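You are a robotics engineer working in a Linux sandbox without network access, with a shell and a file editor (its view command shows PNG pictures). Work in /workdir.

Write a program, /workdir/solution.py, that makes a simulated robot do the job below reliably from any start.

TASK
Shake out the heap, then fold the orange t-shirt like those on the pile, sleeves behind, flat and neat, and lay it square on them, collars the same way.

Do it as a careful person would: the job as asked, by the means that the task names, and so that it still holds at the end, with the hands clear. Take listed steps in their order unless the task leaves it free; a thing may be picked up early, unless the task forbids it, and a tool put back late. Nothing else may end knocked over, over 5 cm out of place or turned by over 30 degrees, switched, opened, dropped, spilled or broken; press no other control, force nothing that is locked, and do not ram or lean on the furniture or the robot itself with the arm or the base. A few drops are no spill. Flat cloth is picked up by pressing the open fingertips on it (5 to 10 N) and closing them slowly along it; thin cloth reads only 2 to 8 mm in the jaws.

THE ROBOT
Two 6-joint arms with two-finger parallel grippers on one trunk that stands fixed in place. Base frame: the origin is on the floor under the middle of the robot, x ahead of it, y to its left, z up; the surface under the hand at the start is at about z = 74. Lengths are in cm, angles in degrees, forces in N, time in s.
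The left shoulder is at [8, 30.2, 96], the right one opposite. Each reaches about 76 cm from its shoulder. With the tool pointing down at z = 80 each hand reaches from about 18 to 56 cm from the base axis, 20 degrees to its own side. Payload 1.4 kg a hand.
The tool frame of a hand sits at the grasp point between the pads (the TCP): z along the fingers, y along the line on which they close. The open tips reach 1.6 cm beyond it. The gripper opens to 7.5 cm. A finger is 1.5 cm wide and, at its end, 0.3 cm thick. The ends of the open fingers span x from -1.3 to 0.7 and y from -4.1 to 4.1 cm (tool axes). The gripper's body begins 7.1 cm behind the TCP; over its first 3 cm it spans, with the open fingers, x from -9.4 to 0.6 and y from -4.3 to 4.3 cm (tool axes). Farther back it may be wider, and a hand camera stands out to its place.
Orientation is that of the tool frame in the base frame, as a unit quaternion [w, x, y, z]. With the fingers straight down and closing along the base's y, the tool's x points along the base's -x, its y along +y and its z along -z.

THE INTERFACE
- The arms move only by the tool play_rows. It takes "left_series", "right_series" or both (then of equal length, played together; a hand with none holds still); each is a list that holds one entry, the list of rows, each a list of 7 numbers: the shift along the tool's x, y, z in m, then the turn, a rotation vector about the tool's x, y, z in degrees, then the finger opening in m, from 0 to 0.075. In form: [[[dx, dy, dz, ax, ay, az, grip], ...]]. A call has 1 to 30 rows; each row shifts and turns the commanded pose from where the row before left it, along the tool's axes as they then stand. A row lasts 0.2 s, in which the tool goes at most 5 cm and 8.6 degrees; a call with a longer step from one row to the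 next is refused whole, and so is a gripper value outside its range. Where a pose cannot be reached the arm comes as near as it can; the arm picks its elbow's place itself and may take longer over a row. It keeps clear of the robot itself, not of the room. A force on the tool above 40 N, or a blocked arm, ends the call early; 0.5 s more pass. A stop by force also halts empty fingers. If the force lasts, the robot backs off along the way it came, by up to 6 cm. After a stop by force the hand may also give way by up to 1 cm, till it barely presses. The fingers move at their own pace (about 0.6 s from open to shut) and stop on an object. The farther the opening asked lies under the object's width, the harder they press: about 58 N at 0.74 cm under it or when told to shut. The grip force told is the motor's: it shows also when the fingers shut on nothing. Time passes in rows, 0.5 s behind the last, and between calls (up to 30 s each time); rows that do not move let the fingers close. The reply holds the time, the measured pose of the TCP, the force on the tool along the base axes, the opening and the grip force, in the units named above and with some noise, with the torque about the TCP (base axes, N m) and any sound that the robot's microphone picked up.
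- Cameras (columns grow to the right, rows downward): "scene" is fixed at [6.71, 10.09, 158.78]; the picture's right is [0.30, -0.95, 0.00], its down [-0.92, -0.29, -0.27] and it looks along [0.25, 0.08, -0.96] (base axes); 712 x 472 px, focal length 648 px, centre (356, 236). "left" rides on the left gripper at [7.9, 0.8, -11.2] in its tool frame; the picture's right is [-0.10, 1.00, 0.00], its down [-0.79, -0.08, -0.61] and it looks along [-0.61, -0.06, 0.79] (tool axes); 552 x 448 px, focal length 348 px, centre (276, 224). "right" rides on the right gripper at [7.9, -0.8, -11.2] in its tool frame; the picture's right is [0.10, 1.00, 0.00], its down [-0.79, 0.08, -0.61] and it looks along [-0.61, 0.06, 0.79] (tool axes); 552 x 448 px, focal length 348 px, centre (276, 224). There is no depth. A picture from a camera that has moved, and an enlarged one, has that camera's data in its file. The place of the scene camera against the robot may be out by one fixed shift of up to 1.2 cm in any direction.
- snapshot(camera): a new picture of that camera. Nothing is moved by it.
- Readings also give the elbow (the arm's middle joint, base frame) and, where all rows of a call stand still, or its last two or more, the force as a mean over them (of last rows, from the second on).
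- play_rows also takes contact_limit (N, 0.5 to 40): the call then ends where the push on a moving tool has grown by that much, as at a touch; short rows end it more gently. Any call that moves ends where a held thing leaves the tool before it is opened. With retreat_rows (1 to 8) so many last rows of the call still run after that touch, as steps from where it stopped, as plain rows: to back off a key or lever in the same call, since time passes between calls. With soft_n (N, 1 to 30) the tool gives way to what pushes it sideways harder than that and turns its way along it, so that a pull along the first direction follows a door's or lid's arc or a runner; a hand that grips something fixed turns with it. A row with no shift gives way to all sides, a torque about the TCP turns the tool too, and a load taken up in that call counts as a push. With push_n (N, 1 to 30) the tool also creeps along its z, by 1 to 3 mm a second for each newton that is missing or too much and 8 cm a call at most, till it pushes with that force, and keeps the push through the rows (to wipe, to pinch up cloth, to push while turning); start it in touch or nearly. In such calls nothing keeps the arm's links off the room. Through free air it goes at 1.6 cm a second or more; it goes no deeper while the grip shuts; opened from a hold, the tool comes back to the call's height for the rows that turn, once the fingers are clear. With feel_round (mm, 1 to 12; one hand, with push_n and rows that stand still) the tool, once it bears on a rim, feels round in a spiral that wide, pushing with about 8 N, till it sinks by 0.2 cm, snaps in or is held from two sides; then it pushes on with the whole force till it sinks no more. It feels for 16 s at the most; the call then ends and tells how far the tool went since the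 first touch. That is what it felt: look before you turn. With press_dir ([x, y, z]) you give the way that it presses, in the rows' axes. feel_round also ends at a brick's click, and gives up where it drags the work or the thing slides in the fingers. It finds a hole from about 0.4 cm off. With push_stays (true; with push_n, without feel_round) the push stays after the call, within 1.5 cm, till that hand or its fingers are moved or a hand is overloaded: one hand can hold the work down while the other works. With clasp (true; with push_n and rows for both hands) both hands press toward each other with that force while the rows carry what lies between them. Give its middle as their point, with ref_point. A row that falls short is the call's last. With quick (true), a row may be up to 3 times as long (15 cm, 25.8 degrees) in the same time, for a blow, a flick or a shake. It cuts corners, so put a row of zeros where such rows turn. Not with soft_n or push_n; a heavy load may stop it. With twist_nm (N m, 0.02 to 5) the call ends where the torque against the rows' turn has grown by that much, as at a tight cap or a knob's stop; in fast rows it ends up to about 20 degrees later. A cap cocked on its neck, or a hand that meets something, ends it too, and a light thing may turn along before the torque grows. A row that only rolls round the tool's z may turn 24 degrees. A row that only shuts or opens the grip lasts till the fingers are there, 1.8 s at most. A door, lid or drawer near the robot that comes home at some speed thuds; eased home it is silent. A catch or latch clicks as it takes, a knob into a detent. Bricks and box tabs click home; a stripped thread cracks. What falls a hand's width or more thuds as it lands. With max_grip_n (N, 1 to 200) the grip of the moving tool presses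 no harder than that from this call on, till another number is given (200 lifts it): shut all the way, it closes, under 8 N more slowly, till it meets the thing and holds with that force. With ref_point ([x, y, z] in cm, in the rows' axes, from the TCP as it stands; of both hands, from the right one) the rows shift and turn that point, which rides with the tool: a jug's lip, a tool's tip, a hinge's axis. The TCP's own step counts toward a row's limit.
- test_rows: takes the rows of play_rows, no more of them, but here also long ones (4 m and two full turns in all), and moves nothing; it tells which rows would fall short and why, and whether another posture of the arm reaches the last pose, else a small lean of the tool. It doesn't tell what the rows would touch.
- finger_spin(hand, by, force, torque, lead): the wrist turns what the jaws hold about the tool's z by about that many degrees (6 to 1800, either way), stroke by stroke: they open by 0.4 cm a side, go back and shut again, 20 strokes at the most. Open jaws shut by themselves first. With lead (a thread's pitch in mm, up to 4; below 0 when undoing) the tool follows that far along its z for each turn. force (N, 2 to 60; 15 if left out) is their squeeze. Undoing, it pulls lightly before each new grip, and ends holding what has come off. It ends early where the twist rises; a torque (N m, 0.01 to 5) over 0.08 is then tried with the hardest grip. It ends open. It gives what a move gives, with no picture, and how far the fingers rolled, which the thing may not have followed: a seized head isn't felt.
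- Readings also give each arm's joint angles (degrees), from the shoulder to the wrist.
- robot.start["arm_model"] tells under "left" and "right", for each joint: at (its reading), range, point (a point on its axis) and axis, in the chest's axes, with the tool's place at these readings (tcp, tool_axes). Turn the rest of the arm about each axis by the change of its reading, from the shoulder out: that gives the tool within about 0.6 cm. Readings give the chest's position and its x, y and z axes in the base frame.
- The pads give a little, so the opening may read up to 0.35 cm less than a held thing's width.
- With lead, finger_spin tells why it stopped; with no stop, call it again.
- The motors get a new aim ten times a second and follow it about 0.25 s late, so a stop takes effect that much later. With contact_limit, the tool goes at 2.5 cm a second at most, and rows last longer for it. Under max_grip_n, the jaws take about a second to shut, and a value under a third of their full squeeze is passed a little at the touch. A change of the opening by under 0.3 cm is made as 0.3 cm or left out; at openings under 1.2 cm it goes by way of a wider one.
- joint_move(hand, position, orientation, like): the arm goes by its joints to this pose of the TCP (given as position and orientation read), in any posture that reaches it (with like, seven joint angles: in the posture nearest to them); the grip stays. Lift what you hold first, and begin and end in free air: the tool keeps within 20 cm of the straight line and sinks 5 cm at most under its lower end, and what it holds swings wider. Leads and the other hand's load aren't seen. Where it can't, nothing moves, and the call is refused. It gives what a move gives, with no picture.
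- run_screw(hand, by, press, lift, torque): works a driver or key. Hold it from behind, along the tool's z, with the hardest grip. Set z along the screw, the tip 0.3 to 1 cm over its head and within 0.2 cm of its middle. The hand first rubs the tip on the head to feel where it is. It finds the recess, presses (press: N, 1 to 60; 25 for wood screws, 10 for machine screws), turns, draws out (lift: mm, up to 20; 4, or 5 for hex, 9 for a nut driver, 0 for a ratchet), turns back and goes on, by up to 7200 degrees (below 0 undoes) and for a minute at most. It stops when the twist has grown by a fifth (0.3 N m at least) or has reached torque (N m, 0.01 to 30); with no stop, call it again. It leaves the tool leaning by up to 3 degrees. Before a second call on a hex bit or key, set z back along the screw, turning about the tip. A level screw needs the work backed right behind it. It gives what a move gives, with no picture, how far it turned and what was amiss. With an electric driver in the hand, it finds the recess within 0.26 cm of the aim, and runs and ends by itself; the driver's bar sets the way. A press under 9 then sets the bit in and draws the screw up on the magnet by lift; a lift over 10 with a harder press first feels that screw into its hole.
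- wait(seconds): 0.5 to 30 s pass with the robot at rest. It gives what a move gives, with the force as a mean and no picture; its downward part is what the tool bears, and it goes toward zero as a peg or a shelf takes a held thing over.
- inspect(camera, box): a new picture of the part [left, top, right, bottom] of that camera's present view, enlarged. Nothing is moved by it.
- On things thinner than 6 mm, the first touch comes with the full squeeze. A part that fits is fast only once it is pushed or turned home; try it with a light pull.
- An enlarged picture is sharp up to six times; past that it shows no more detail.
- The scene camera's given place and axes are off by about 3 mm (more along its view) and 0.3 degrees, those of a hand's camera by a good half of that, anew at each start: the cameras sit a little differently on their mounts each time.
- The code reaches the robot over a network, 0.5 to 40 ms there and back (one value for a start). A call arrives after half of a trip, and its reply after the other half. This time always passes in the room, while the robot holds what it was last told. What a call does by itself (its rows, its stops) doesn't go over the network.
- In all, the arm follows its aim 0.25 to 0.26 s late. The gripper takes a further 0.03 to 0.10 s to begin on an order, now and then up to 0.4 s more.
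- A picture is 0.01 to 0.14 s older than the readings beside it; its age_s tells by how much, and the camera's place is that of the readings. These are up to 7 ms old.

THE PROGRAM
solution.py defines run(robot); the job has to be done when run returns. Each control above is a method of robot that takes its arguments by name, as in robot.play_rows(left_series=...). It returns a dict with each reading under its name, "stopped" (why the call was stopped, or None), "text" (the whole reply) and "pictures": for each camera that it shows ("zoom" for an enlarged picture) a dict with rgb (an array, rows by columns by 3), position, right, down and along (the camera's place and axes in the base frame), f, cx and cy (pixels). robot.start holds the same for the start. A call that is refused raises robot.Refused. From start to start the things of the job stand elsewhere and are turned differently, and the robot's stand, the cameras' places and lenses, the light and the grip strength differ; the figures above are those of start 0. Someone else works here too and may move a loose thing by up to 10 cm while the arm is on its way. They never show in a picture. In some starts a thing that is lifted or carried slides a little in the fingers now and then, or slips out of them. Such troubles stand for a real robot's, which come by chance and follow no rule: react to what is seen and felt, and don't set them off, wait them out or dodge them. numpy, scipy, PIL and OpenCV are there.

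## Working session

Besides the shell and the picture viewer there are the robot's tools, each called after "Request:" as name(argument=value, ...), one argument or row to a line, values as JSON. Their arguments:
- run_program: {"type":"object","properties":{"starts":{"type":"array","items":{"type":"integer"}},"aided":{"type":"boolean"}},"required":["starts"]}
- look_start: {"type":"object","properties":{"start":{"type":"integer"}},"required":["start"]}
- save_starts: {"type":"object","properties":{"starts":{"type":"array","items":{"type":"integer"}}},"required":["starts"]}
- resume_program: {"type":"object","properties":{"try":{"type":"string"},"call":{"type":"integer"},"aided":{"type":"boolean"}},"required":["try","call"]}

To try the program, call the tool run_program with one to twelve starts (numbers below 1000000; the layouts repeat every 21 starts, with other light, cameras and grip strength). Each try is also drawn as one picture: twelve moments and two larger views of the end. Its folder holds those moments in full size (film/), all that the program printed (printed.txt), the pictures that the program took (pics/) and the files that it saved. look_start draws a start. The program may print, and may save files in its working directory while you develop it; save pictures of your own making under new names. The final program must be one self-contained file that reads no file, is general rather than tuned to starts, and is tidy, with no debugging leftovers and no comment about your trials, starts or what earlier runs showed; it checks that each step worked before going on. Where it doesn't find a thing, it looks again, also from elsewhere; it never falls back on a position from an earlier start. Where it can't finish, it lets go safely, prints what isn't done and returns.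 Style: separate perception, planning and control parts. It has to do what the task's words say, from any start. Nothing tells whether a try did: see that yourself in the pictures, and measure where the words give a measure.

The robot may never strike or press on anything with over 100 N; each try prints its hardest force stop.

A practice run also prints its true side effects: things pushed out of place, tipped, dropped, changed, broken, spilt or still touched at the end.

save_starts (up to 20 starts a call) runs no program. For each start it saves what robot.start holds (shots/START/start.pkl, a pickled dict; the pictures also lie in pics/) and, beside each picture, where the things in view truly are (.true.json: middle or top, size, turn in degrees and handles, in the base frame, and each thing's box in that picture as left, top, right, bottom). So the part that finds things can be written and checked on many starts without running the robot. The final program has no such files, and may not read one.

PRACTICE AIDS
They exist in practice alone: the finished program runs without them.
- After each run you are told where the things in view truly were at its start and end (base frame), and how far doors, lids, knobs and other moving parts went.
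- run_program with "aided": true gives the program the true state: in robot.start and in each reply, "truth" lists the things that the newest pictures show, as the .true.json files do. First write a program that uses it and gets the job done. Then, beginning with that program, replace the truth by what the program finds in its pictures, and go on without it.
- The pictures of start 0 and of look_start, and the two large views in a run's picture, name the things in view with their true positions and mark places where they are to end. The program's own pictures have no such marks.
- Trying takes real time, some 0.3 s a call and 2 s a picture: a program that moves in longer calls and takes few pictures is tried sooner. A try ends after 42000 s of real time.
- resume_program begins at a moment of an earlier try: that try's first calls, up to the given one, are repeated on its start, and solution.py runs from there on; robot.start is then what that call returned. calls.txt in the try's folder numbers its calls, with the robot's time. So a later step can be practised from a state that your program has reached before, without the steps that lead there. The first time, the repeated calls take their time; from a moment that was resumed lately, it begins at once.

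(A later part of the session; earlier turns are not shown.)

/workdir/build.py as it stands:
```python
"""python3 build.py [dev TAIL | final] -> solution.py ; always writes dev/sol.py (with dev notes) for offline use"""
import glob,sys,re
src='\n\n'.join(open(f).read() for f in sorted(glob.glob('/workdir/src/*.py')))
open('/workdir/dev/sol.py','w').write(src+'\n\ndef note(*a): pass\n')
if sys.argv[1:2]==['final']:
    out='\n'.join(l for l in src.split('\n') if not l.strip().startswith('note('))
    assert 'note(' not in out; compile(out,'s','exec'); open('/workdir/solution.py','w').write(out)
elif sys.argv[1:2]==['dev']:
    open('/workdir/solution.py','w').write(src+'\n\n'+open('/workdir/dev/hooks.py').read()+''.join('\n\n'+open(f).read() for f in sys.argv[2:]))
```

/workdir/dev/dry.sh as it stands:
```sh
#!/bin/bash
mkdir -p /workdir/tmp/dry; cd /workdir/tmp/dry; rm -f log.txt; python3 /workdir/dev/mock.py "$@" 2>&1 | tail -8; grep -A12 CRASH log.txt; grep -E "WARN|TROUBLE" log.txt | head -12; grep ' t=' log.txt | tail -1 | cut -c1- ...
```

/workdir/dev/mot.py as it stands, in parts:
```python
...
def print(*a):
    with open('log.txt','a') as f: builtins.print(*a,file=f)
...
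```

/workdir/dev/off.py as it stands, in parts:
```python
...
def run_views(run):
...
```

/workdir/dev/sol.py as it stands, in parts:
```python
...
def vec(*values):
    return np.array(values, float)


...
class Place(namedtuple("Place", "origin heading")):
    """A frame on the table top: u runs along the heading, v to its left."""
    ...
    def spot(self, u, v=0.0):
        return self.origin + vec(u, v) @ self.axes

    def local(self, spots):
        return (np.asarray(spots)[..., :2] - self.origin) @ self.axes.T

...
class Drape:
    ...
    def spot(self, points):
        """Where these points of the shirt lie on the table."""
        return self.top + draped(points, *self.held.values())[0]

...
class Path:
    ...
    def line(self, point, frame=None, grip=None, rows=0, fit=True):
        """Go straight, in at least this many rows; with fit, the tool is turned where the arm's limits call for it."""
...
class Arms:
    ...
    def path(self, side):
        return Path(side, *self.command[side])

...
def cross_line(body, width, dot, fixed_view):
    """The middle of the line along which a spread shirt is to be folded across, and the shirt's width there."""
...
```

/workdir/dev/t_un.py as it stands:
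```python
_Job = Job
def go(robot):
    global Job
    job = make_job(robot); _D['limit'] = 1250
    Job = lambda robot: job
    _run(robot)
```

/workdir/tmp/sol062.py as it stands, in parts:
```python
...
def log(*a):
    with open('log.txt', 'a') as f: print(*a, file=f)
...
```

```bash
cd /workdir; cat src/b_kinematics.py src/d_planning.py
```

```text
# ------------------------------------------------------------------ kinematics

TIP = 1.6
JOINT_RANGE = np.array([[-148, 173], [-88, 118], [2, 175], [-88, 88], [2, 178], [-118, 118]], float)
JOINT_GIVE = vec(0.72, 0.75, 0.7, 2.8, 4.5, 5.0)  # degrees per N m
JOINT_DRAG = vec(0.2, 1.0, 0.8, 0.7, 0.5, 0.5)  # degrees lost to friction
UPPER_ARM, FOREARM, WRIST_LINK = 26.4, np.hypot(24.5, 6.0), 7.4
FOREARM_BEND = np.degrees(np.arctan2(6.0, 24.5))
WRIST_TO_TCP = vec(4.4, 0.0, 16.63)
LEVEL_TOOL = np.array([[0, 0, 1], [0, 1, 0], [-1, 0, 0]], float)
# Balls (x, y, z, radius in the tool frame) that stand for the hand against fixed things and against the other arm.
HAND_HULL = np.array([[7.9, 0, -11.2, 3.2], [0, 3.8, 1, 1], [0, -3.8, 1, 1], [-1, 3.8, -7, 1.8], [-1, -3.8, -7, 1.8],
                      [-8, 3.5, -8, 1.8], [-8, -3.5, -8, 1.8], [-4.4, 0, -14, 3.8]])
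HAND_BALLS = np.array([[9, 0, -12.5, 1], [0, 5, -0.8, 1], [0, -5, -0.8, 1], [-0.5, 5, -7.6, 1], [-0.5, -5, -7.6, 1],
                       [-9.7, 3.9, -6.1, 1.1], [-9.7, -3.9, -6.1, 1.1], [-4.4, 0, -11, 2], [-4.4, 0, -16, 3.4],
                       [3, 0, -11, 0.5]])
ARM_RADII = np.concatenate([HAND_BALLS[:, 3], [3.5, 6.2, 5, 4, 3.5, 5.1, 5, 5, 5, 5]])


def tool_frame(yaw, pitch, roll=0.0):
    """Tool axes as columns; a pitch of 90 points the fingers straight down."""
    return turn(2, yaw) @ turn(1, pitch) @ LEVEL_TOOL @ turn(2, roll)


def yaw_of(frame):
    return bearing(frame[..., :2, 1]) - 90


def shoulder(side):
    return vec(6.0, 30.0 * SIGN[side], 96.0)


def heading_of(side, point):
    return bearing(np.asarray(point)[..., :2] - shoulder(side)[:2])


def radius_of(side, point):
    return norm(np.asarray(point)[..., :2] - shoulder(side)[:2])


def in_tool(point, frame, offsets):
    return point[..., None, :] + offsets @ np.swapaxes(frame, -1, -2)


def arm_chain(side, q):
    """Shoulder, elbow, wrist, hand and TCP positions and the tool frame for joint angles q."""
    s = -SIGN[side]
    yaw = turn(2, s * q[..., 0])
    root = shoulder(side) + yaw @ vec(2, 0, 0)
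    elbow = root + yaw @ turn(1, q[..., 1]) @ vec(0, 0, UPPER_ARM)
    wrist = elbow + yaw @ turn(1, q[..., 1] + q[..., 2] - 90) @ vec(24.5, 0, 6)
    link = yaw @ turn(1, q[..., 1] + q[..., 2] + q[..., 3] - 90)
    hand = wrist + link @ vec(WRIST_LINK, 0, 0)
    frame = link @ turn(2, -s * (q[..., 4] - 90)) @ turn(0, s * q[..., 5]) @ LEVEL_TOOL
    return np.stack([root, elbow, wrist, hand, hand + frame @ WRIST_TO_TCP], -2), frame


def solve_arm(side, point, frame):
    """Joint angles for a tool pose, and how much farther the arm could stretch."""
    s = -SIGN[side]
    hand = point - frame @ WRIST_TO_TCP - shoulder(side)
    yaw = bearing(hand)
    m = turn(2, -yaw) @ frame @ LEVEL_TOOL.T
    pitch = np.degrees(np.arctan2(-m[..., 2, 0], m[..., 0, 0]))
    swing = np.degrees(np.arcsin(np.clip(m[..., 1, 0], -1, 1)))
    m = turn(2, -swing) @ turn(1, -pitch) @ m
    roll = np.degrees(np.arctan2(m[..., 2, 1], m[..., 1, 1]))
    out = norm(hand[..., :2]) - 2 - WRIST_LINK * np.cos(np.radians(pitch))
    high = hand[..., 2] + WRIST_LINK * np.sin(np.radians(pitch))
    span = np.maximum(np.hypot(out, high), 1e-6)

    def corner(a, b, opposite):
        return np.degrees(np.arccos(np.clip((a ** 2 + b ** 2 - opposite ** 2) / (2 * a * b), -1, 1)))

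    q2 = np.degrees(np.arctan2(out, high)) - corner(UPPER_ARM, span, FOREARM)
    q3 = 180 - corner(UPPER_ARM, FOREARM, span) + FOREARM_BEND
    q = np.stack([s * yaw, q2, q3, wrap(pitch - (q2 + q3 - 90)), 90 - s * swing, s * roll], -1)
    return q, UPPER_ARM + FOREARM - span


def plate_gap(point, frame):
    """Gap between the hand and the plate that carries the arms."""
    beyond = np.abs(in_tool(point, frame, HAND_HULL[:, :3]) - vec(0, 0, 80.5)) - vec(16.5, 45, 2.5)
    return (norm(np.maximum(beyond, 0)) + np.minimum(beyond.max(-1), 0) - HAND_HULL[:, 3]).min(-1)


def margins(side, point, frame):
    """Room left at each joint limit and to the robot's own body and the table; negative where there is none."""
    q, slack = solve_arm(side, point, frame)
    hull, radius = in_tool(point, frame, HAND_HULL[:, :3]), HAND_HULL[:, 3]
    off = hull - shoulder(side)
    off[..., 2] = np.maximum(off[..., 2] - 2, 0)
    post = norm(off) - radius - 6.5
    chain, _ = arm_chain(side, q)
    root, bone = chain[..., :1, :], chain[..., 1:2, :] - chain[..., :1, :]
    along = np.clip(((hull - root) * bone).sum(-1, keepdims=True) / UPPER_ARM ** 2, 0, 1)
    upper = norm(hull - root - along * bone) - radius - 4.5
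    table = (hull[..., 2] - radius - TABLE)[..., [0, 3, 4, 5, 6, 7]] + vec(0.8, 0, 0, 0, 0, 0)
    gaps = np.stack([slack - 0.2, plate_gap(point, frame), post.min(-1), upper.min(-1), table.min(-1) + 0.2], -1) - 0.5
    return np.concatenate([np.minimum(q - JOINT_RANGE[:, 0], JOINT_RANGE[:, 1] - q) - 4, 3 * gaps], -1)


def reachable(side, point, frame):
    return margins(side, point, frame).min(-1) > -0.5


def fit_frames(side, points, frames):
    """Turn each frame as little as it takes to make its point reachable."""
    nudges = np.stack([turn(axis, 1.0) for axis in range(3)])
    for _ in range(30):
        now = margins(side, points, frames)
        short = np.maximum(-now, 0)
        if short.max() < 0.2:
            break
        slope = margins(side, points[:, None], nudges @ frames[:, None]) - now[:, None]
        slope = np.clip(slope, -4, 4) * (short > 0)[:, None]
        step = np.linalg.solve(slope @ np.swapaxes(slope, 1, 2) + 0.01 * np.eye(3), slope @ short[..., None])[..., 0]
        step *= np.minimum(1, 8 / np.maximum(norm(step), 1e-9))[:, None]
        frames = Rotation.from_rotvec(step, degrees=True).as_matrix() @ frames
    return frames


def fit_frame(side, point, frame):
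    return fit_frames(side, np.asarray(point, float)[None], frame[None])[0]


def arm_balls(side, point, frame):
    q, _ = solve_arm(side, point, frame)
    chain, _ = arm_chain(side, q)
    root, elbow, wrist = (chain[..., k:k + 1, :] for k in range(3))
    link = turn(2, -SIGN[side] * q[..., 0]) @ turn(1, q[..., 1] + q[..., 2] + q[..., 3] - 90)
    part = np.linspace(0, 1, 5)[:, None]
    return np.concatenate([in_tool(point, frame, HAND_BALLS[:, :3]), wrist + (link @ vec(7.9, 0, 6.7))[..., None, :],
                           elbow + part * (wrist - elbow), root + part[:4] * (elbow - root)], -2)


def clearance(left, right):
    """Gap between the two arms, each given as (TCP, frame)."""
    a, b = arm_balls(LEFT, *left), arm_balls(RIGHT, *right)
    return (norm(a[..., :, None, :] - b[..., None, :, :]) - ARM_RADII[:, None] - ARM_RADII).min((-1, -2))


def braced(side, point, frame, push):
    """The pose to command so that the soft arm rests at (point, frame) while its tool pushes with that force."""
    q, _ = solve_arm(side, point, frame)
    moved = arm_chain(side, q[..., None, :] + 0.01 * np.eye(6))[0][..., -1, :] - arm_chain(side, q)[0][..., -1:, :]
    torque = (moved @ push[..., None])[..., 0] / np.radians(1.0)
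    chain, frame = arm_chain(side, q + JOINT_GIVE * torque + JOINT_DRAG * np.tanh(torque / 0.2))
    return chain[..., -1, :], frame
# ------------------------------------------------------------------ planning

OPEN = 0.075
PUSH_HEIGHT = TABLE + 0.1
SLIDING_RADIUS = 20.0
PINCH_REACH = 57.5
HAND_CAMERA = {side: (vec(7.9, 0.8 * sign, -11.2), np.array([[-0.1 * sign, 1, 0], [-0.79, -0.08 * sign, -0.61],
                                                             [-0.61, -0.06 * sign, 0.79]])) for side, sign in SIGN.items()}
SHUT_TIP = np.array([[x, y, TIP] for x in (0.7, -1.3) for y in (0.3, -0.3)])
FINGER_FLANKS = np.array([[x, y, -3.0] for x in (0.7, -2.3) for y in (1.8, -1.8)])

Pinch = namedtuple("Pinch", "spot deeper closing slack yaw height thickness", defaults=(90.0, None, TABLE, 0.0))
Pinch.__doc__ = """Where to pinch, the shift for another try, the line to close along and its leeway, the tool's preferred yaw,
the height of what lies under the cloth, and how thick a grip on all its layers is at least."""


class Path:
    """A way for one hand, built piece by piece; the n-th pieces of two hands' paths are played together."""

    PARTS = np.linspace(0, 1, 17)[1:, None]

    def __init__(self, side, point, frame, grip):
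        self.side = side
        self.points, self.frames, self.grips, self.rows = point[None], frame[None], vec(grip), vec(0)

    @property
    def end(self):
        return self.points[-1]

    def _extend(self, points, frames, grip, rows):
        count = len(self.PARTS)
        self.points, self.frames = np.concatenate([self.points, points]), np.concatenate([self.frames, frames])
        self.grips = np.append(self.grips, np.full(count, self.grips[-1] if grip is None else grip))
        self.rows = np.append(self.rows, np.full(count, rows / count))
        return self

    def line(self, point, frame=None, grip=None, rows=0, fit=True):
        """Go straight, in at least this many rows; with fit, the tool is turned where the arm's limits call for it."""
        start, point = self.frames[-1], np.asarray(point, float)
        frame = start if frame is None else frame
        spin = Rotation.from_matrix(start.T @ (fit_frame(self.side, point, frame) if fit else frame)).as_rotvec()
        points = self.end + self.PARTS * (point - self.end)
        frames = start @ Rotation.from_rotvec(self.PARTS * spin).as_matrix()
        return self._extend(points, fit_frames(self.side, points, frames) if fit else frames, grip, rows)

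    def swing(self, point, frame, grip=None):
        """Go by turning each joint evenly, no lower than the lower end."""
        first, _ = solve_arm(self.side, self.end, self.frames[-1])
        last, _ = solve_arm(self.side, point, fit_frame(self.side, point, frame))
        chain, frames = arm_chain(self.side, first + self.PARTS * (last - first))
        points = chain[:, -1] + (1 - self.PARTS) * (self.end - arm_chain(self.side, first)[0][-1])
        points[:, 2] = np.maximum(points[:, 2], min(self.end[2], point[2]))
        return self._extend(points, fit_frames(self.side, points, frames), grip, 0)

    def rise(self, height, fit=False):
        return self.line(self.end + max(0, height - self.end[2]) * UP, fit=fit)

    def stay(self, rows, grip=None):
        """Hold still; while the fingers move the hand creeps up, as rows at rest would wait for them."""
        return self.line(self.end + (0 if grip is None else 0.15 * rows) * UP, None, grip, rows, False)


def sample_paths(paths, speed, turn_rate):
    """Cut paths into rows of at most this length and turn: for each hand a list of (point, frame, grip)."""
    effort = np.zeros(max(len(path.points) for path in paths))
    for path in paths:
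        steps = np.max([norm(np.diff(path.points, axis=0)) / speed, path.rows[1:],
                        angle_between(path.frames[1:], path.frames[:-1]) / turn_rate], 0)
        effort[1:len(steps) + 1] = np.maximum(effort[1:len(steps) + 1], steps)
    clock = np.cumsum(effort + 1e-6)
    ticks = np.linspace(clock[0], clock[-1], max(1, int(np.ceil(clock[-1] - 0.02))) + 1)[1:]
    poses = {}
    for path in paths:
        index = np.minimum(np.interp(ticks, clock, np.arange(len(clock))), len(path.points) - 1)
        low = np.minimum(index.astype(int), len(path.points) - 2)
        part = (index - low)[:, None]
        spin = Rotation.from_matrix(np.swapaxes(path.frames[low], 1, 2) @ path.frames[low + 1]).as_rotvec()
        poses[path.side] = list(zip(path.points[low] + part * (path.points[low + 1] - path.points[low]),
                                    path.frames[low] @ Rotation.from_rotvec(part * spin).as_matrix(),
                                    path.grips[np.round(index).astype(int)]))
    return poses


def leaning(side, point):
    """The most upright tool frame that reaches a point."""
    tilt = np.arange(-25, 125, 2.5)
    frames = tool_frame(heading_of(side, point), 90 - tilt)
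    short = np.maximum(2 - margins(side, np.tile(point, (len(tilt), 1)), frames).min(-1), 0)
    return frames[(np.abs(tilt) + 30 * short).argmin()]


def parked(side):
    """A pose that leaves the scene camera's view of the table free."""
    point = at_height(shoulder(side)[:2] + 26 * towards(62 * SIGN[side]), 100)
    return point, leaning(side, point)


def way(side, *points):
    """Poses for one hand through these points, its tool as upright as it can be."""
    return {side: [(point, leaning(side, point)) for point in points]}


class Ridge(namedtuple("Ridge", "half twists", defaults=((0.0, 0.0),))):
    """The line of cloth between the hands: half its length, and each tool's yaw against the way that it faces."""

    def wider(self, by):
        return self._replace(half=self.half + by / 2)

    def options(self, side, point, heading, tilt, before):
        """Poses at a point, tilted forward about this far, in which the hand is clear of the cloth that hangs from it."""
        forward, outward, twist = (grid.ravel() for grid in np.meshgrid(np.arange(-60, 131, 5), np.arange(-80, 49, 8), (-20, 0, 20)))
        frames = turn(1, -forward) @ turn(0, SIGN[side] * outward) @ tool_frame(self.twists[SIDES.index(side)] + twist, 90)
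        hull = np.delete(HAND_HULL, (1, 2), 0)
        u, v, z = np.moveaxis(in_tool(np.zeros(3), frames, hull[:, :3]), -1, 0)
        fouling = 0.7 - (np.sqrt(u ** 2 + np.maximum(SIGN[side] * v, 0) ** 2 + np.maximum(z, 0) ** 2) - hull[:, 3]).min(-1)
        frames = turn(2, heading) @ frames
        points = point - TIP * (frames[:, :, 2] + UP)
        cost = (np.hypot(forward - tilt, outward) + 0.2 * np.maximum(outward - 8, 0) + 0.6 * np.abs(twist) + 10 * np.maximum(fouling, 0)
                + 30 * np.maximum(2 - margins(side, points, frames).min(-1), 0))
        if before:
            cost += 0.01 * angle_between(frames, before[-1][1]) ** 2
        best = cost.argsort()[:30]
        return points[best], frames[best], cost[best]

    def way(self, place, steps):
        """Poses for both hands through steps (u, height[, forward tilt[, turn[, v]]]) along a place's axis."""
        poses = {side: [] for side in SIDES}
        for step in steps:
            u, height, tilt, angle, v = (*step, 0.0, 0.0, 0.0)[:5]
            line = place.moved(u, v, angle)
            chosen, _ = apart({side: self.options(side, at_height(line.spot(0, sign * self.half), height), line.heading, tilt, poses[side])
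                               for side, sign in SIGN.items()})
            for side in SIDES:
                poses[side].append(chosen[side])
        return poses

    def within_reach(self, place, steps):
        """The first of these steps that both arms reach with ease, else the last."""
        return next((step for step in steps if all(margins(side, *poses[0]).min() > 1 for side, poses in self.way(place, [step]).items())),
                    steps[-1])


def apart(options, lifted=()):
    """The cheapest pair of the hands' (points, frames, costs) that keeps the arms apart, also with some hands lifted; and their gap."""
    (left, left_frames, left_cost), (right, right_frames, right_cost) = options[LEFT], options[RIGHT]
    gap = np.min([clearance((left[:, None] + lift * (LEFT in lifted) * UP, left_frames[:, None]),
                            (right[None] + lift * (RIGHT in lifted) * UP, right_frames[None])) for lift in {0, 8 * bool(lifted)}], 0)
    cost = left_cost[:, None] + right_cost + 30 * np.maximum(0, 3.5 - gap)
    i, j = np.unravel_index(cost.argmin(), cost.shape)
    return {LEFT: (left[i], left_frames[i]), RIGHT: (right[j], right_frames[j])}, gap[i, j]


def viewpoint(side, spots, wanted, other):
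    """The pose from which the hand's camera sees most of these spots, above all the wanted ones, steeply and without glare."""
    weights = 1 / len(spots) + 1.5 * wanted / (wanted.sum() + 2)
    radius, swing, height, tilt, twist = (grid.ravel() for grid in np.meshgrid(
        np.arange(22, 50, 5), np.arange(-45, 46, 11.25), (97, 103, 109), (-8, 0, 10, 20, 30), np.arange(-100, 101, 25)))
    heading = heading_of(side, np.average(spots, 0, weights)) + swing
    points = shoulder(side) * vec(1, 1, 0) + np.column_stack([(radius * towards(heading)).T, height])
    frames = turn(2, heading) @ turn(1, -tilt) @ tool_frame(twist, 90)
    good = reachable(side, points, frames)
    points, frames, twist = points[good], frames[good], twist[good]
    mount, axes = HAND_CAMERA[side]
    rays = at_height(spots, TABLE + 2) - in_tool(points, frames, mount[None])
    right, down, along = np.moveaxis(rays @ frames @ axes.T, -1, 0)
    right, down = np.abs(right) / np.maximum(along, 0.1), down / np.maximum(along, 0.1)
    free = (right < 0.7) & (down > -0.56) & (down < 0.28) & (right > 0.08 + 0.6 * (down + 0.17))
    score = np.average(free * ramp(-unit(rays)[..., 2], 0.5, 0.8) * (1 - 0.6 * glare(rays)), 1, weights) - 0.0005 * np.abs(twist)
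    best = score.argsort()[::-1][:200]
    poses = {side: (points[best], frames[best]), OTHER[side]: other[:2]}
    best = best[(clearance(poses[LEFT], poses[RIGHT]) > 5).argmax()]
    return points[best], frames[best]


def pressed(side, point, frame):
    """The pose to command for the fingertips to press on cloth; near the shoulder, friction adds more to the push."""
    return braced(side, point, frame, -np.interp(radius_of(side, point), (25, 40), (4.5, 7))[..., None] * UP)


def pinch_options(side, pinch, pile):
    """Poses with the open fingertips pressed down round the spot, and what each costs; the best come first."""
    heading = heading_of(side, pinch.spot)
    yaw, pitch = (grid.ravel() for grid in np.meshgrid(heading + np.arange(-115, 116, 10), np.arange(45, 121, 7.5)))
    twist = np.abs(wrap(2 * (yaw - pinch.closing - 90)) / 2)
    frames = tool_frame(yaw, pitch)
    points = at_height(pinch.spot, pinch.height) - TIP * frames[:, :, 2]
    good = (reachable(side, points - UP, frames) & reachable(side, points + 5 * UP, frames) & (twist <= pinch.slack + 20)
            & (plate_gap(*pressed(side, points, frames)) > 0.9))
    hull, radius = in_tool(points, frames, HAND_HULL[:, :3]), HAND_HULL[:, 3]
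    on_pile = np.clip(np.minimum(radius - pile.outside(hull, FOLDED_SIZE), radius + PILE_TOP - hull[..., 2]), 0, 4).max(-1)
    cost = (twist * min(1, 30 / pinch.slack) + 4 * np.maximum(twist - pinch.slack - 5, 0) + 0.6 * np.abs(pitch - 90)
            + 0.1 * np.abs(wrap(yaw - heading)) + 8 * on_pile)
    if pinch.yaw is not None:
        cost += np.maximum(0, np.abs(wrap(yaw - pinch.yaw)) - 20)
    best = [k for k in cost.argsort() if good[k]][:60]
    if not best or radius_of(side, pinch.spot) > PINCH_REACH + 3:
        raise Trouble("the cloth lies out of reach")
    return points[best], frames[best], cost[best]


def plan_pinches(pinches, resting, pile):
    """Poses for one or two pinches at once that keep the arms apart; a hand without one stays at its resting pose."""
    options = {side: pinch_options(side, pinches[side], pile) if side in pinches
               else (resting[side][0][None], resting[side][1][None], vec(0)) for side in SIDES}
    chosen, gap = apart(options, pinches)
    if gap < 1:
        raise Trouble("the arms would meet")
    return {side: chosen[side] for side in pinches}


def next_sleeve(drape):
    """The hand that should now move on to the sleeve of its side, as the other has a good hold; None if neither should."""
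    costs = {}
    for side, tip in SLEEVE_TIPS.items():
        kept = drape.held[OTHER[side]]
        cost = min(norm(kept - SLEEVE_TIPS[OTHER[side]]), *(15 + 0.2 * norm(kept - end) for end in HEM_ENDS.values()))
        if cost < 24 and norm(kept - tip) > 20 and drape.spot(tip)[0] < 56 and drape.lies_free(tip):
            costs[side] = cost
    return min(costs, key=costs.get, default=None)


def shift_for_pinch(side, spot, pile):
    """How far to the left a spot has to be moved to lie within the hand's reach and clear of the pile."""
    shifts = np.arange(-20.0, 13)
    spots = spot + shifts[:, None] * (0, 1)
    lack = np.maximum(radius_of(side, spots) - PINCH_REACH + 3.5, 7 - pile.outside(spots, BOARD_SIZE))
    return shifts[(np.abs(shifts) + 5 * np.maximum(lack, 0)).argmin()]


def after_push(origin, heading, push):
    """Where pushes (place on the edge, inward normal and travel, in the pile's axes) take a pile that slides evenly."""
    spot, normal, travel = push[..., :2], push[..., 2:4], push[..., 4]
    lever = spot[..., 0] * normal[..., 1] - spot[..., 1] * normal[..., 0]
    shift = travel / (1 + (lever / SLIDING_RADIUS) ** 2)
    angle = np.degrees(shift * lever / SLIDING_RADIUS ** 2)
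    return origin + (shift * np.sinc(angle / 360))[..., None] * turned(normal, heading + angle / 2), heading + angle


def push_cost(origin, heading, push, bench):
    """How awkward these pushes are for the right arm; while the shirt is on the bench, also those that will undo them."""
    cost = 3 + 0.08 * push[..., 4]
    for part in (0, 1):
        centre, angle = after_push(origin, heading, push * (1, 1, 1, 1, part))
        for back in (0, 1) if bench else (0,):
            normal = turned(push[..., 2:4], angle) * (1 - 2 * back)
            spot = centre + turned(push[..., :2] + back * BOARD_SIZE * push[..., 2:4], angle) - 4 * (part == back) * normal
            outward = (unit(spot - shoulder(RIGHT)[:2]) * normal).sum(-1)
            radius = radius_of(RIGHT, spot)
            nearest = 21 + 4 * np.maximum(normal[..., 0], 0) ** 2  # the hand leans back from the way that it pushes
            excess = np.max([radius - np.interp(outward, (-0.8, -0.1), (54, 61)), 19 - radius, 2 * (nearest - spot[..., 0])], 0)
            if bench and not back:
                excess = np.maximum(excess, -2 * bench.moved(18).outside(spot, (46, 78)))
            cost = cost + 0.5 * np.maximum(excess, 0) ** 2
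    return cost


def lay_strain(origin, heading, bench):
    """How far the arms would have to overreach to lay the shirt on a pile at these places, or it would shove the shirt."""
    def spot(u, v):
        return origin + turned(vec(u, v), heading)

    near_right = spot(-17, -14.3)
    shove = np.max([np.min(((33, 27) + bench.local(spot(u, BOARD_SIZE[1] / 2)) * (-1, 1)), -1) for u in range(-19, 20, 6)], 0)
    excess = np.stack([radius_of(LEFT, near_right) - np.interp(heading, (-35, -10), (61.5, 59.5)), 24 - near_right[..., 0],
                       radius_of(RIGHT, spot(7, 25)) - 72, radius_of(RIGHT, spot(-17, 18)) - 53, shove, np.abs(heading + 20) - 45])
    return (np.maximum(excess, 0) ** 2).sum(0) / 3


def displacement(origin, heading, home):
    """How much it matters that a pile at these places is not at home."""
    distance = norm(origin - home.origin)
    return (distance / 1.4) ** 2 + 10 * np.maximum(distance - 3, 0) ** 2 + (wrap(heading - home.heading) / 9.5) ** 2


def plan_push(pile, misfit, bench, stuck):
    """The first of up to three pushes, unlike those that got stuck, that lower the misfit most cheaply; None if none pays."""
    pushes = np.array([[*((BOARD_SIZE / 2 - 4) * part * np.abs(normal[::-1]) - BOARD_SIZE / 2 * normal), *normal, travel]
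                       for normal in np.array([(1, 0), (-1, 0), (0, 1), (0, -1)]) for part in np.linspace(-1, 1, 9)
                       for travel in (3.5, *range(5, 36, 2))])
    for push in stuck:
        pushes = pushes[norm(pushes[:, :2] - push[:2]) > 5]
    origin, heading, spent, first = pile.origin[None], vec(pile.heading), vec(0), None
    least, best = misfit(origin, heading)[0], None
    for _ in range(3):
        spent = (spent[:, None] + push_cost(origin[:, None], heading[:, None], pushes, bench)).ravel()
        origin, heading = after_push(origin[:, None], heading[:, None], pushes)
        origin, heading = origin.reshape(-1, 2), heading.ravel()
        first = np.arange(len(pushes)) if first is None else np.repeat(first, len(pushes))
        left_over = misfit(origin, heading)
        if (spent + left_over).min() < least:
            least, best = (spent + left_over).min(), pushes[first[(spent + left_over).argmin()]]
        keep = (spent + 0.5 * np.sqrt(left_over)).argsort()[:150]
        origin, heading, spent, first = origin[keep], heading[keep], spent[keep], first[keep]
    return best


def push_poses(pile, push):
    """Steadily turning poses in which the shut fingertips lead along a push, low on the board's edge."""
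    yaw, ahead, across = (grid.ravel() for grid in np.meshgrid(np.arange(-180, 180, 10), *[np.arange(-48, 49, 6)] * 2))
    frames = turn(1, ahead) @ turn(0, across) @ tool_frame(yaw, 90)
    lean = np.degrees(np.arccos(-frames[:, 2, 2]))
    corners, flanks = (in_tool(np.zeros(3), frames, outline) for outline in (SHUT_TIP, FINGER_FLANKS))
    total, steps = None, []
    for part in np.linspace(0, 1, 2 + int(push[4] / 4)):
        place = Place(*after_push(pile.origin, pile.heading, push * (1, 1, 1, 1, part)))
        inward = at_height(push[2:4] @ place.axes, 0)
        lead = np.exp(6 * corners @ inward)
        touch = (corners * lead[..., None]).sum(1) / lead.sum(1)[:, None]
        below = touch[:, 2] - corners[..., 2].min(1)
        points = at_height(place.spot(*push[:2]), PUSH_HEIGHT) - touch + below[:, None] * UP
        room = np.min([margins(RIGHT, points + 2 * inward, frames).min(-1),
                       *(margins(RIGHT, points - 4 * inward + lift * UP, frames)[:, :-1].min(-1) + 2 for lift in (-4, 5))], 0)
        cost = (0.1 * lean + 10 * below + 15 * np.maximum((flanks @ inward).max(-1) - touch @ inward + 0.6, 0)
                + 6 * np.maximum(3 - room, 0))
        keep = cost.argsort()[:300]
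        cost, before = cost[keep], None
        if steps:
            ways = total + 0.04 * angle_between(frames[keep][:, None], steps[-1][1]) ** 2
            cost, before = cost + ways.min(1), ways.argmin(1)
        total = cost
        steps.append((points[keep], frames[keep], inward, before))
    note("push cost", total.min() / len(steps))
    if total.min() > 28 * len(steps):
        raise Trouble("the hand cannot get at the board there")
    k, chosen = total.argmin(), []
    for points, frames, inward, before in steps[::-1]:
        chosen.insert(0, (points[k], frames[k], inward))
        k = before[k] if before is not None else k
    return chosen
```

```bash
cd /workdir; sed -n '1,/^class Eyes/p' src/e_control.py
```

```text
# ------------------------------------------------------------------ control


class Arms:
    """Drives both hands and keeps track of what they were last told."""

    def __init__(self, robot):
        self.robot, self.state = robot, robot.start
        self.command = {side: (*self.pose(side), OPEN) for side in SIDES}
        self.adrift = set()  # hands whose commanded pose is known only roughly, as a move ended early

    def pose(self, side):
        w, x, y, z = self.state[side + "_orientation"]
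        return vec(*self.state[side + "_position"]), Rotation.from_quat([x, y, z, w]).as_matrix()

    def clock(self):
        return self.state["clock"] - self.robot.start["clock"]

    def gap(self, side):
        return self.state[side + "_finger_gap"]

    def borne(self, side):
        """The upward force on a hand."""
        return self.state[side + "_wrist_force"][2]

    def holds(self, side):
        return self.command[side][2] == 0 and self.gap(side) > 0.07

    def holders(self):
        return [side for side in SIDES if self.holds(side)]

    def path(self, side):
        return Path(side, *self.command[side])

    def _check_move(self, sides):
        """A move that has ended early is a Trouble; the hands then go on from where they are."""
        if self.state["stopped"] or "out of reach" in self.state["text"]:
            for side in SIDES if self.state["stopped"] else sides:
                self.command[side] = (*self.pose(side), min(OPEN, self.gap(side) / 100) * (self.gap(side) > 1.5))
                self.adrift.add(side)
            raise Trouble(f"a move ended early: {self.state['stopped'] or 'out of reach'}")

    def play(self, poses, **options):
        """Play one row for each (point, frame, grip)."""
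        for first in range(0, len(next(iter(poses.values()))), 30):
            series, before = {}, dict(self.command)
            for side, steps in poses.items():
                rows = []
                for point, frame, grip in steps[first:first + 30]:
                    origin, axes, _ = self.command[side]
                    spin = Rotation.from_matrix(axes.T @ frame).as_rotvec(degrees=True)
                    rows.append([*map(float, axes.T @ (point - origin) / 100), *map(float, spin), round(float(grip), 4)])
                    self.command[side] = (point, frame, grip)
                series[side + "_series"] = [rows]
            note("check", self, poses, first)
            try:
                self.state = self.robot.play_rows(**series, **options)
            except self.robot.Refused as refusal:
                self.command = before
                raise Trouble(f"a move was refused: {refusal}")
            note("moved", self, poses)
            self._check_move(poses)

    def follow(self, paths, speed=4.6):
        """Play paths together at this many cm a row."""
        if speed > 5:
            self.play(sample_paths(list(paths), speed, 2 * speed), quick=True)
        else:
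            self.play(sample_paths(list(paths), speed, 8))

    def travel(self, goals, grip=None, low=None):
        """Swing free hands to their poses, one after the other if they would meet; then straight down to low."""
        plans = []
        for late in (None, *goals):
            paths = {}
            for side in SIDES:
                path = paths[side] = self.path(side)
                path.rise(min(92, path.end[2] + 5) if side in self.adrift and side in goals else TABLE + 3)
                path.rise(min(85, goals[side][0][2]) if side in goals else 0, fit=True)
                for its_turn in (side != late, side == late):
                    path.swing(*goals[side], grip) if its_turn and side in goals else path.stay(0)
            gap = clearance(*[(paths[side].points, paths[side].frames) for side in SIDES])[2 * len(Path.PARTS):].min()
            plans.append((gap, paths))
            if gap > 2.5:
                break
        paths = max(plans, key=lambda plan: plan[0])[1]
        if low is not None:
            for side in goals:
                paths[side].stay(0.7).line(*low[side], rows=2, fit=False)
        self.follow([paths[side] for side in goals], speed=8)

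    def park(self, sides=SIDES):
        """Take free hands out of the way; one whose pose has become uncertain is told it anew, by its joints."""
        goals = {side: parked(side) for side in sides if norm(self.command[side][0] - parked(side)[0]) > 1}
        if goals:
            with suppress(Trouble):
                self.travel(goals, 0.045)
        for side in sides:
            point, frame = parked(side)
            if side in self.adrift or angle_between(self.pose(side)[1], frame) > 4.5:
                x, y, z, w = Rotation.from_matrix(frame).as_quat().tolist()
                like = np.insert(solve_arm(side, point, frame)[0], 2, 0).tolist()
                with suppress(self.robot.Refused):
                    self.state = self.robot.joint_move(hand=side, position=point.tolist(), orientation=[w, x, y, z], like=like)
                    self.command[side] = (point, frame, self.command[side][2])
                    self.adrift.discard(side)
                    note("anchored", side, self.pose(side)[0] - point, angle_between(self.pose(side)[1], frame))
                    self._check_move([side])
            if norm(self.pose(side)[0] - point) > 6:
                raise Trouble("an arm could not be taken out of the way")

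    def hover(self, poses, opening):
        """Bring the open fingers just over the poses at which they will pinch."""
        self.travel({side: (point + 8 * UP, frame) for side, (point, frame) in poses.items()}, opening,
                    {side: (point + 2 * UP, frame) for side, (point, frame) in poses.items()})

    def press_and_close(self, poses):
        """Press the open fingertips on the cloth and shut them slowly along it."""
        paths = []
        for side, (point, frame) in poses.items():
            point = point - at_height(0.4 * towards(heading_of(side, point)), 0)
            path = self.path(side).line(point + 1.8 * UP, frame, rows=1, fit=False).line(point, frame, rows=3, fit=False)
            paths.append(path.line(*pressed(side, point, frame), rows=3, fit=False).stay(1))
        rows = sample_paths(paths, 4.6, 8)
        for steps in rows.values():
            point, frame, opening = steps[-1]
            grips = [*np.linspace(opening, 0.015, int(opening / 0.0075))[1:], 0, 0, 0]
            # The hand trembles a little, as rows at rest would each wait for the fingers.
            steps += [(point + (0.16 * (k % 2 == 0) + 0.3 * k / len(grips)) * UP, frame, grip) for k, grip in enumerate(grips)]
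        self.play(rows)

    def pat(self, side, point, frame):
        """Come straight down on cloth with the fingers apart, and lift them again."""
        self.travel({side: (point + 11 * UP, frame)}, 0.05, {side: (point + 5 * UP, frame)})
        self.follow([self.path(side).line(point, rows=4, fit=False).stay(1).line(point + 9 * UP, rows=3)])

    def let_go(self, sides=SIDES):
        """Open the fingers a little, then lift them off the cloth."""
        paths = []
        for side in sides:
            path = self.path(side).stay(2, max(0.03, self.command[side][2]))
            back = np.clip(radius_of(side, path.end) - 60, 1.2, 5) * towards(heading_of(side, path.end))
            paths.append(path.line(path.end + at_height(-back, np.clip(110 - path.end[2], 0, 7))))
        if paths:
            self.follow(paths)

    def span(self):
        """How far apart the hands' fingertips are."""
        left, right = (self.pose(side)[0] + TIP * self.command[side][1][:, 2] for side in SIDES)
        return norm(left - right)

    def ridge(self, heading):
        """The ridge that the hands hold now, if it faces this way."""
        return Ridge(self.span() / 2, tuple(wrap(yaw_of(self.command[side][1]) - heading) for side in SIDES))

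    def carry(self, ways, speed=4.6, rest=0):
        """Take what the hands hold through these poses, then rest some rows."""
        paths = []
        for side, poses in ways.items():
            path = self.path(side).rise(TABLE + 3)
            for pose in poses:
                path.line(*pose)
            paths.append(path.stay(rest))
        self.follow(paths, speed)

    def whip(self, ways):
        """Throw what the hands hold through these poses, one quick row for each."""
        rows = {side: [] for side in ways}
        for side, poses in ways.items():
            _, frame, grip = self.command[side]
            for point, wanted in poses:
                spin = Rotation.from_matrix(frame.T @ wanted).as_rotvec(degrees=True)
                frame = frame @ Rotation.from_rotvec(spin * min(1, 20 / max(norm(spin), 1e-6)), degrees=True).as_matrix()
                rows[side].append((point, frame, grip))
        self.play(rows, quick=True)

    def tauten(self, ridge, place, height):
        """Draw the hands apart till the cloth holds them back; gives the ridge at its own length."""
        while ridge.half < 41 and 2 * ridge.half - self.span() < 2.4:
            ridge = ridge.wider(3.6)
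            self.carry(ridge.way(place, [(0, height)]), speed=1.8)
        note("taut", 2 * ridge.half, self.span())
        return ridge.wider(-1.3 * (2 * ridge.half - self.span()))

    def _feel_table(self, point, frame):
        """Touch down with the right hand's shut fingertips; gives how far below their reading they really are."""
        point = point + (TABLE - in_tool(point, frame, SHUT_TIP)[:, 2].min()) * UP
        self.travel({RIGHT: (point + 13 * UP, frame)}, 0.0, {RIGHT: (point + 4 * UP, frame)})
        sag = np.inf
        for deeper, rows in ((0.0, 6), (0.7, 2), (1.4, 2)):
            self.follow([self.path(RIGHT).line(*braced(RIGHT, point - deeper * UP, frame, -1.5 * UP), rows=rows, fit=False).stay(1)])
            before, sag = sag, in_tool(*self.pose(RIGHT), SHUT_TIP)[:, 2].min() - TABLE
            if self.borne(RIGHT) > 3 or before - sag < 0.3:
                break
        note("sag", sag)
        return np.clip(sag, -1.5, 0.2)

    def push_pile(self, pile, push):
        """Push the pile by its board with the right hand, keeping the fingertips just off the table."""
        poses = push_poses(pile, push)
        point, frame, inward = poses[0]
        sag = self._feel_table(point - 4 * inward, frame)
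        ways = [(point - 2.5 * inward, frame)] + [(point + inward * min(step, 1), frame)
                                                  for step, (point, frame, inward) in enumerate(poses)]
        raised = 0.0
        for point, frame in ways:
            self.follow([self.path(RIGHT).line(point + (sag + raised) * UP, frame, rows=2, fit=False)], speed=1.8)
            note("step", raised, {RIGHT: self.pose(RIGHT)[0] - point - sag * UP})
            too_high = max(0, self.pose(RIGHT)[0][2] - point[2] - sag)
            if too_high > 0.7:
                break
            raised += np.interp(self.borne(RIGHT), (-1, 0, 7), (0, 0.2, 0.7)) - 0.7 * too_high
        path, inward = self.path(RIGHT), poses[-1][2]
        self.follow([path.line(path.end - 3.5 * inward + 0.8 * UP, rows=2, fit=False).line(path.end - inward + 12 * UP)])


class Eyes:
```

```bash
cd /workdir; python3 build.py dev dev/t_un.py; for s in 3 18 12; do timeout 250 bash dev/dry.sh $s /workdir/tmp/fake4.py 2>&1 | tail -6 | cut -c1-200; done; cat tmp/fake4.py | head -40
cat > tmp/sp6.py <<'E'
import sys,re; sys.path.insert(0,'/workdir/dev')
from off import *
for run in ('062_start173','062_start171','062_start166','061_start155','060_start150'):
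    R=run_views(run); ks=[r for r in R if 'survey<spread' in r['who'] and r['camera']=='scene' and not r['zoom']]
    for r,l in zip(ks,[l for l in open(f'/workdir/runs/{run}/log.txt') if l.startswith('   spread')]):
        n=[float(x) for x in re.findall(r'-?\d+\.?\d*',l)]
        if len(n)==6:
            b=Place(vec(*n[:2]),n[2]); line,w=cross_line(b,n[3],b.spot(*n[4:]),r['load']()); print(run[-3:],n,b.local(line.origin),round(line.heading-b.heading,1),round(w,1))
E
python3 tmp/sp6.py
```

```text
   TROUBLE job too many values to unpack (expected 3)
   TROUBLE job too many values to unpack (expected 3)
   TROUBLE job pop from empty list
   TROUBLE job pop from empty list
   TROUBLE job pop from empty list
#256 [travel<park<put_down] 0s t=467.5 | l [ 18.2  53.  100.
   TROUBLE job too many values to unpack (expected 3)
   TROUBLE job too many values to unpack (expected 3)
   TROUBLE job pop from empty list
   TROUBLE job pop from empty list
   TROUBLE job pop from empty list
#330 [travel<park<put_down] 0s t=517.8 | l [ 18.2  53.  100.
   TROUBLE job too little of the table lies within reach of both hands
   TROUBLE job too little of the table lies within reach of both hands
   TROUBLE job too little of the table lies within reach of both hands
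   TROUBLE job too little of the table lies within reach of both hands
   TROUBLE job too little of the table lies within reach of both hands
#8 [travel<park<put_down] 0s t=4.3 | l [ 18.2  53.  100. ] e
_S={'pile':Place(*true_pile(START)),'spans':[55,76,62,43,69,76,62,43,43],'dots':[None,1],'hem':[1,1,1],'held':[((54,33.5),(0,23.2)),((54,33.5),(0,23.2)),((0,23.2),(54,-33.5)),((54,33.5),(54,-33.5)),((0,23.2),(66,0)),((0,23.2),(66,0)),((0,23.2),(54,-33.5)),((54,33.5),(54,-33.5)),((54,33.5),(54,-33.5))],'err':[vec(1.5,-2,4)]}
find_pile=lambda views,guess,search:(guess or _S['pile'],1.0)
hand_error=lambda *a:(vec(0,0,0),vec(1.2,-.8))
overhang=lambda *a:0
def _taut(self,ridge,place,h):
    r=Ridge(_S['spans'].pop(0)/2); self.carry(r.way(place,[(0,h)])); return r
Arms.tauten=_taut
class Outline:
    def __init__(s,views,pile,height=0):
        a=np.radians(np.arange(0,360,10)); s.rim=s.spots=vec(42,12)+12*np.stack([np.cos(a),np.sin(a)],1); s.by_table=np.ones(36,bool)&(START%2==1); s.views=views
    def tip(s,d,near=None): return near if near is not None else vec(33,22 if len(_S['spans'])%2 else 8) if d[0]<-.9 else vec(34,0)+10*d*vec(0,1)*(d[1]>0)
    def inward(s,spot): return unit(vec(50,16)-spot) if abs(spot[1])>.1 else vec(0,1)
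    def hem(s): return (vec(31,39),vec(32,-6)) if _S['hem'].pop(0) else None
    def body(s,place): return place,46.4
    def top_half(s,place): return place.moved(-2.5),36.5,-23,23
def find_dot(views,near,h):
    if _S['dots'] and _S['dots'].pop(0) is None: return None
    return near+vec(2.7,0)*(h<74.5)
knit_heading=lambda v,near,h: near.heading+(_S['err'].pop()[2] if h>80 and _S['err'] else 0)

def _drape(s,outline,top,span):
    l,r=map(np.array,_S['held'].pop(0)); s.held={LEFT:l,RIGHT:r}; s.top=top; s.by_shoulders=min(l[0],r[0])>36; note('drape',l,r,top)
Drape.__init__=_drape
read_print=lambda views,near:None
Outline.sides=lambda s,place,lines:np.array([[-27.]*len(lines),[27.]*len(lines)])
173 [22.3, 17.1, 0.1, 48.15, 46.0, 2.6] [30.   0.5] 4.8 47.2
173 [22.3, 16.6, -3.0, 49.49, 47.1, 2.4] [31.1  1. ] 5.8 47.2
173 [22.5, 16.5, -6.2, 48.02, 46.2, 4.6] [30.2  0.4] 8.8 47.2
173 [22.8, 16.8, -4.4, 50.06, 47.0, 3.5] [31.   1.4] 7.3 47.2
173 [21.5, 17.1, -4.0, 50.32, 46.9, 3.6] [30.9  1.6] 7.8 47.2
173 [22.5, 16.3, -3.7, 50.02, 47.0, 3.4] [31.   1.4] 5.8 47.2
171 [21.7, 15.4, -0.2, 46.4, 47.2, -0.4] [30.3  0. ] 1.8 46.4
171 [21.6, 16.0, -5.8, 45.69, 49.3, -1.3] [30.9 -0. ] 1.8 45.7
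166 [22.1, 15.2, 1.6, 46.42, 47.3, -0.5] [31.3  0. ] -1.2 46.4
155 [22.1, 15.7, -0.3, 45.4, 47.3, -2.7] [30.3 -0. ] -1.2 45.4
150 [22.7, 17.1, -0.4, 46.66, 48.7, -1.7] [30.7  0. ] -1.2 46.7
```

```bash
cd /workdir; sed -i 's/36.5,-23,23/36.5,vec(-23,23)/' tmp/fake4.py; echo "creasing=(lambda real:lambda *a:0.05+0*real(*a))(creasing)" >> tmp/fake4.py; for s in 3 18; do timeout 250 bash dev/dry.sh $s /workdir/tmp/fake4.py 2>&1 | tail -4 | cut -c1-200; done; python3 build.py final; python3 - <<'E'
import ast,builtins
src=open('/workdir/solution.py').read(); t=ast.parse(src)
names=[n.id for n in ast.walk(t) if isinstance(n,ast.Name) and isinstance(n.ctx,ast.Load)]+[n.attr for n in ast.walk(t) if isinstance(n,ast.Attribute)]
defs=[n.name for n in ast.walk(t) if isinstance(n,(ast.FunctionDef,ast.ClassDef))]+[x.id for n in t.body if isinstance(n,ast.Assign) for x in ast.walk(n) if isinstance(x,ast.Name) and isinstance(x.ctx,ast.Store)]
print('unused',[d for d in defs if d not in names]); print(max(map(len,src.split('\n'))),src.count('\n'))
E
rm -rf src_064; cp -r src src_064; cp solution.py tmp/sol064.py
```

```text
#159 [travel<park<tidy_up] 0s t=261.6 | r [ 18.2 -53.  100. 
#230 [travel<park<tidy_up] 0s t=318.7 | r [ 18.2 -53.  100. 
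unused ['run', '__init__', '__init__', '__init__', '__init__', '__init__', '__init__', '__init__']
142 1786
```

Request:
run_program(
  starts=[201],
)

```text
start 201: the program ran to its end; ended at 5 s after 8 calls; force stops 0; side effects: none; picture: runs/064_start201/film.png
truly, at the start (base frame, cm): orange t-shirt middle [41.1, -19.1, 78.1], its own corners (two of the hem, then the upper outer ends) [[48.7, -25.0, 74.9], [38.9, -20.1, 74.1], [54.8, -17.7, 74.8], [41.9, -29.1, 74.1]], the middle of its top edge [36.0, -9.2, 74.4], 12% lying open; folded orange t-shirt middle [20.4, -62.9, 77.9], turned -152.0 degrees; folded orange t-shirt middle [20.6, -62.1, 76.0], turned -154.0 degrees; shirt board middle [20.5, -62.7, 74.5], turned -153.0 degrees
truly, at the end (base frame, cm): orange t-shirt middle [41.1, -19.1, 78.1], its own corners (two of the hem, then the upper outer ends) [[48.7, -25.0, 74.9], [38.9, -20.1, 74.1], [54.8, -17.7, 74.8], [41.9, -29.1, 74.1]], the middle of its top edge [36.0, -9.2, 74.4], 12% lying open; folded orange t-shirt middle [20.4, -62.9, 77.9], turned -152.0 degrees; folded orange t-shirt middle [20.6, -62.1, 76.0], turned -154.0 degrees; shirt board middle [20.5, -62.7, 74.5], turned -153.0 degrees
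This go failed: too little of the table lies within reach of both hands
This go failed: too little of the table lies within reach of both hands
This go failed: too little of the table lies within reach of both hands
This go failed: too little of the table lies within reach of both hands
This go failed: too little of the table lies within reach of both hands
Not done: the shirt does not lie neatly folded on the pile
```

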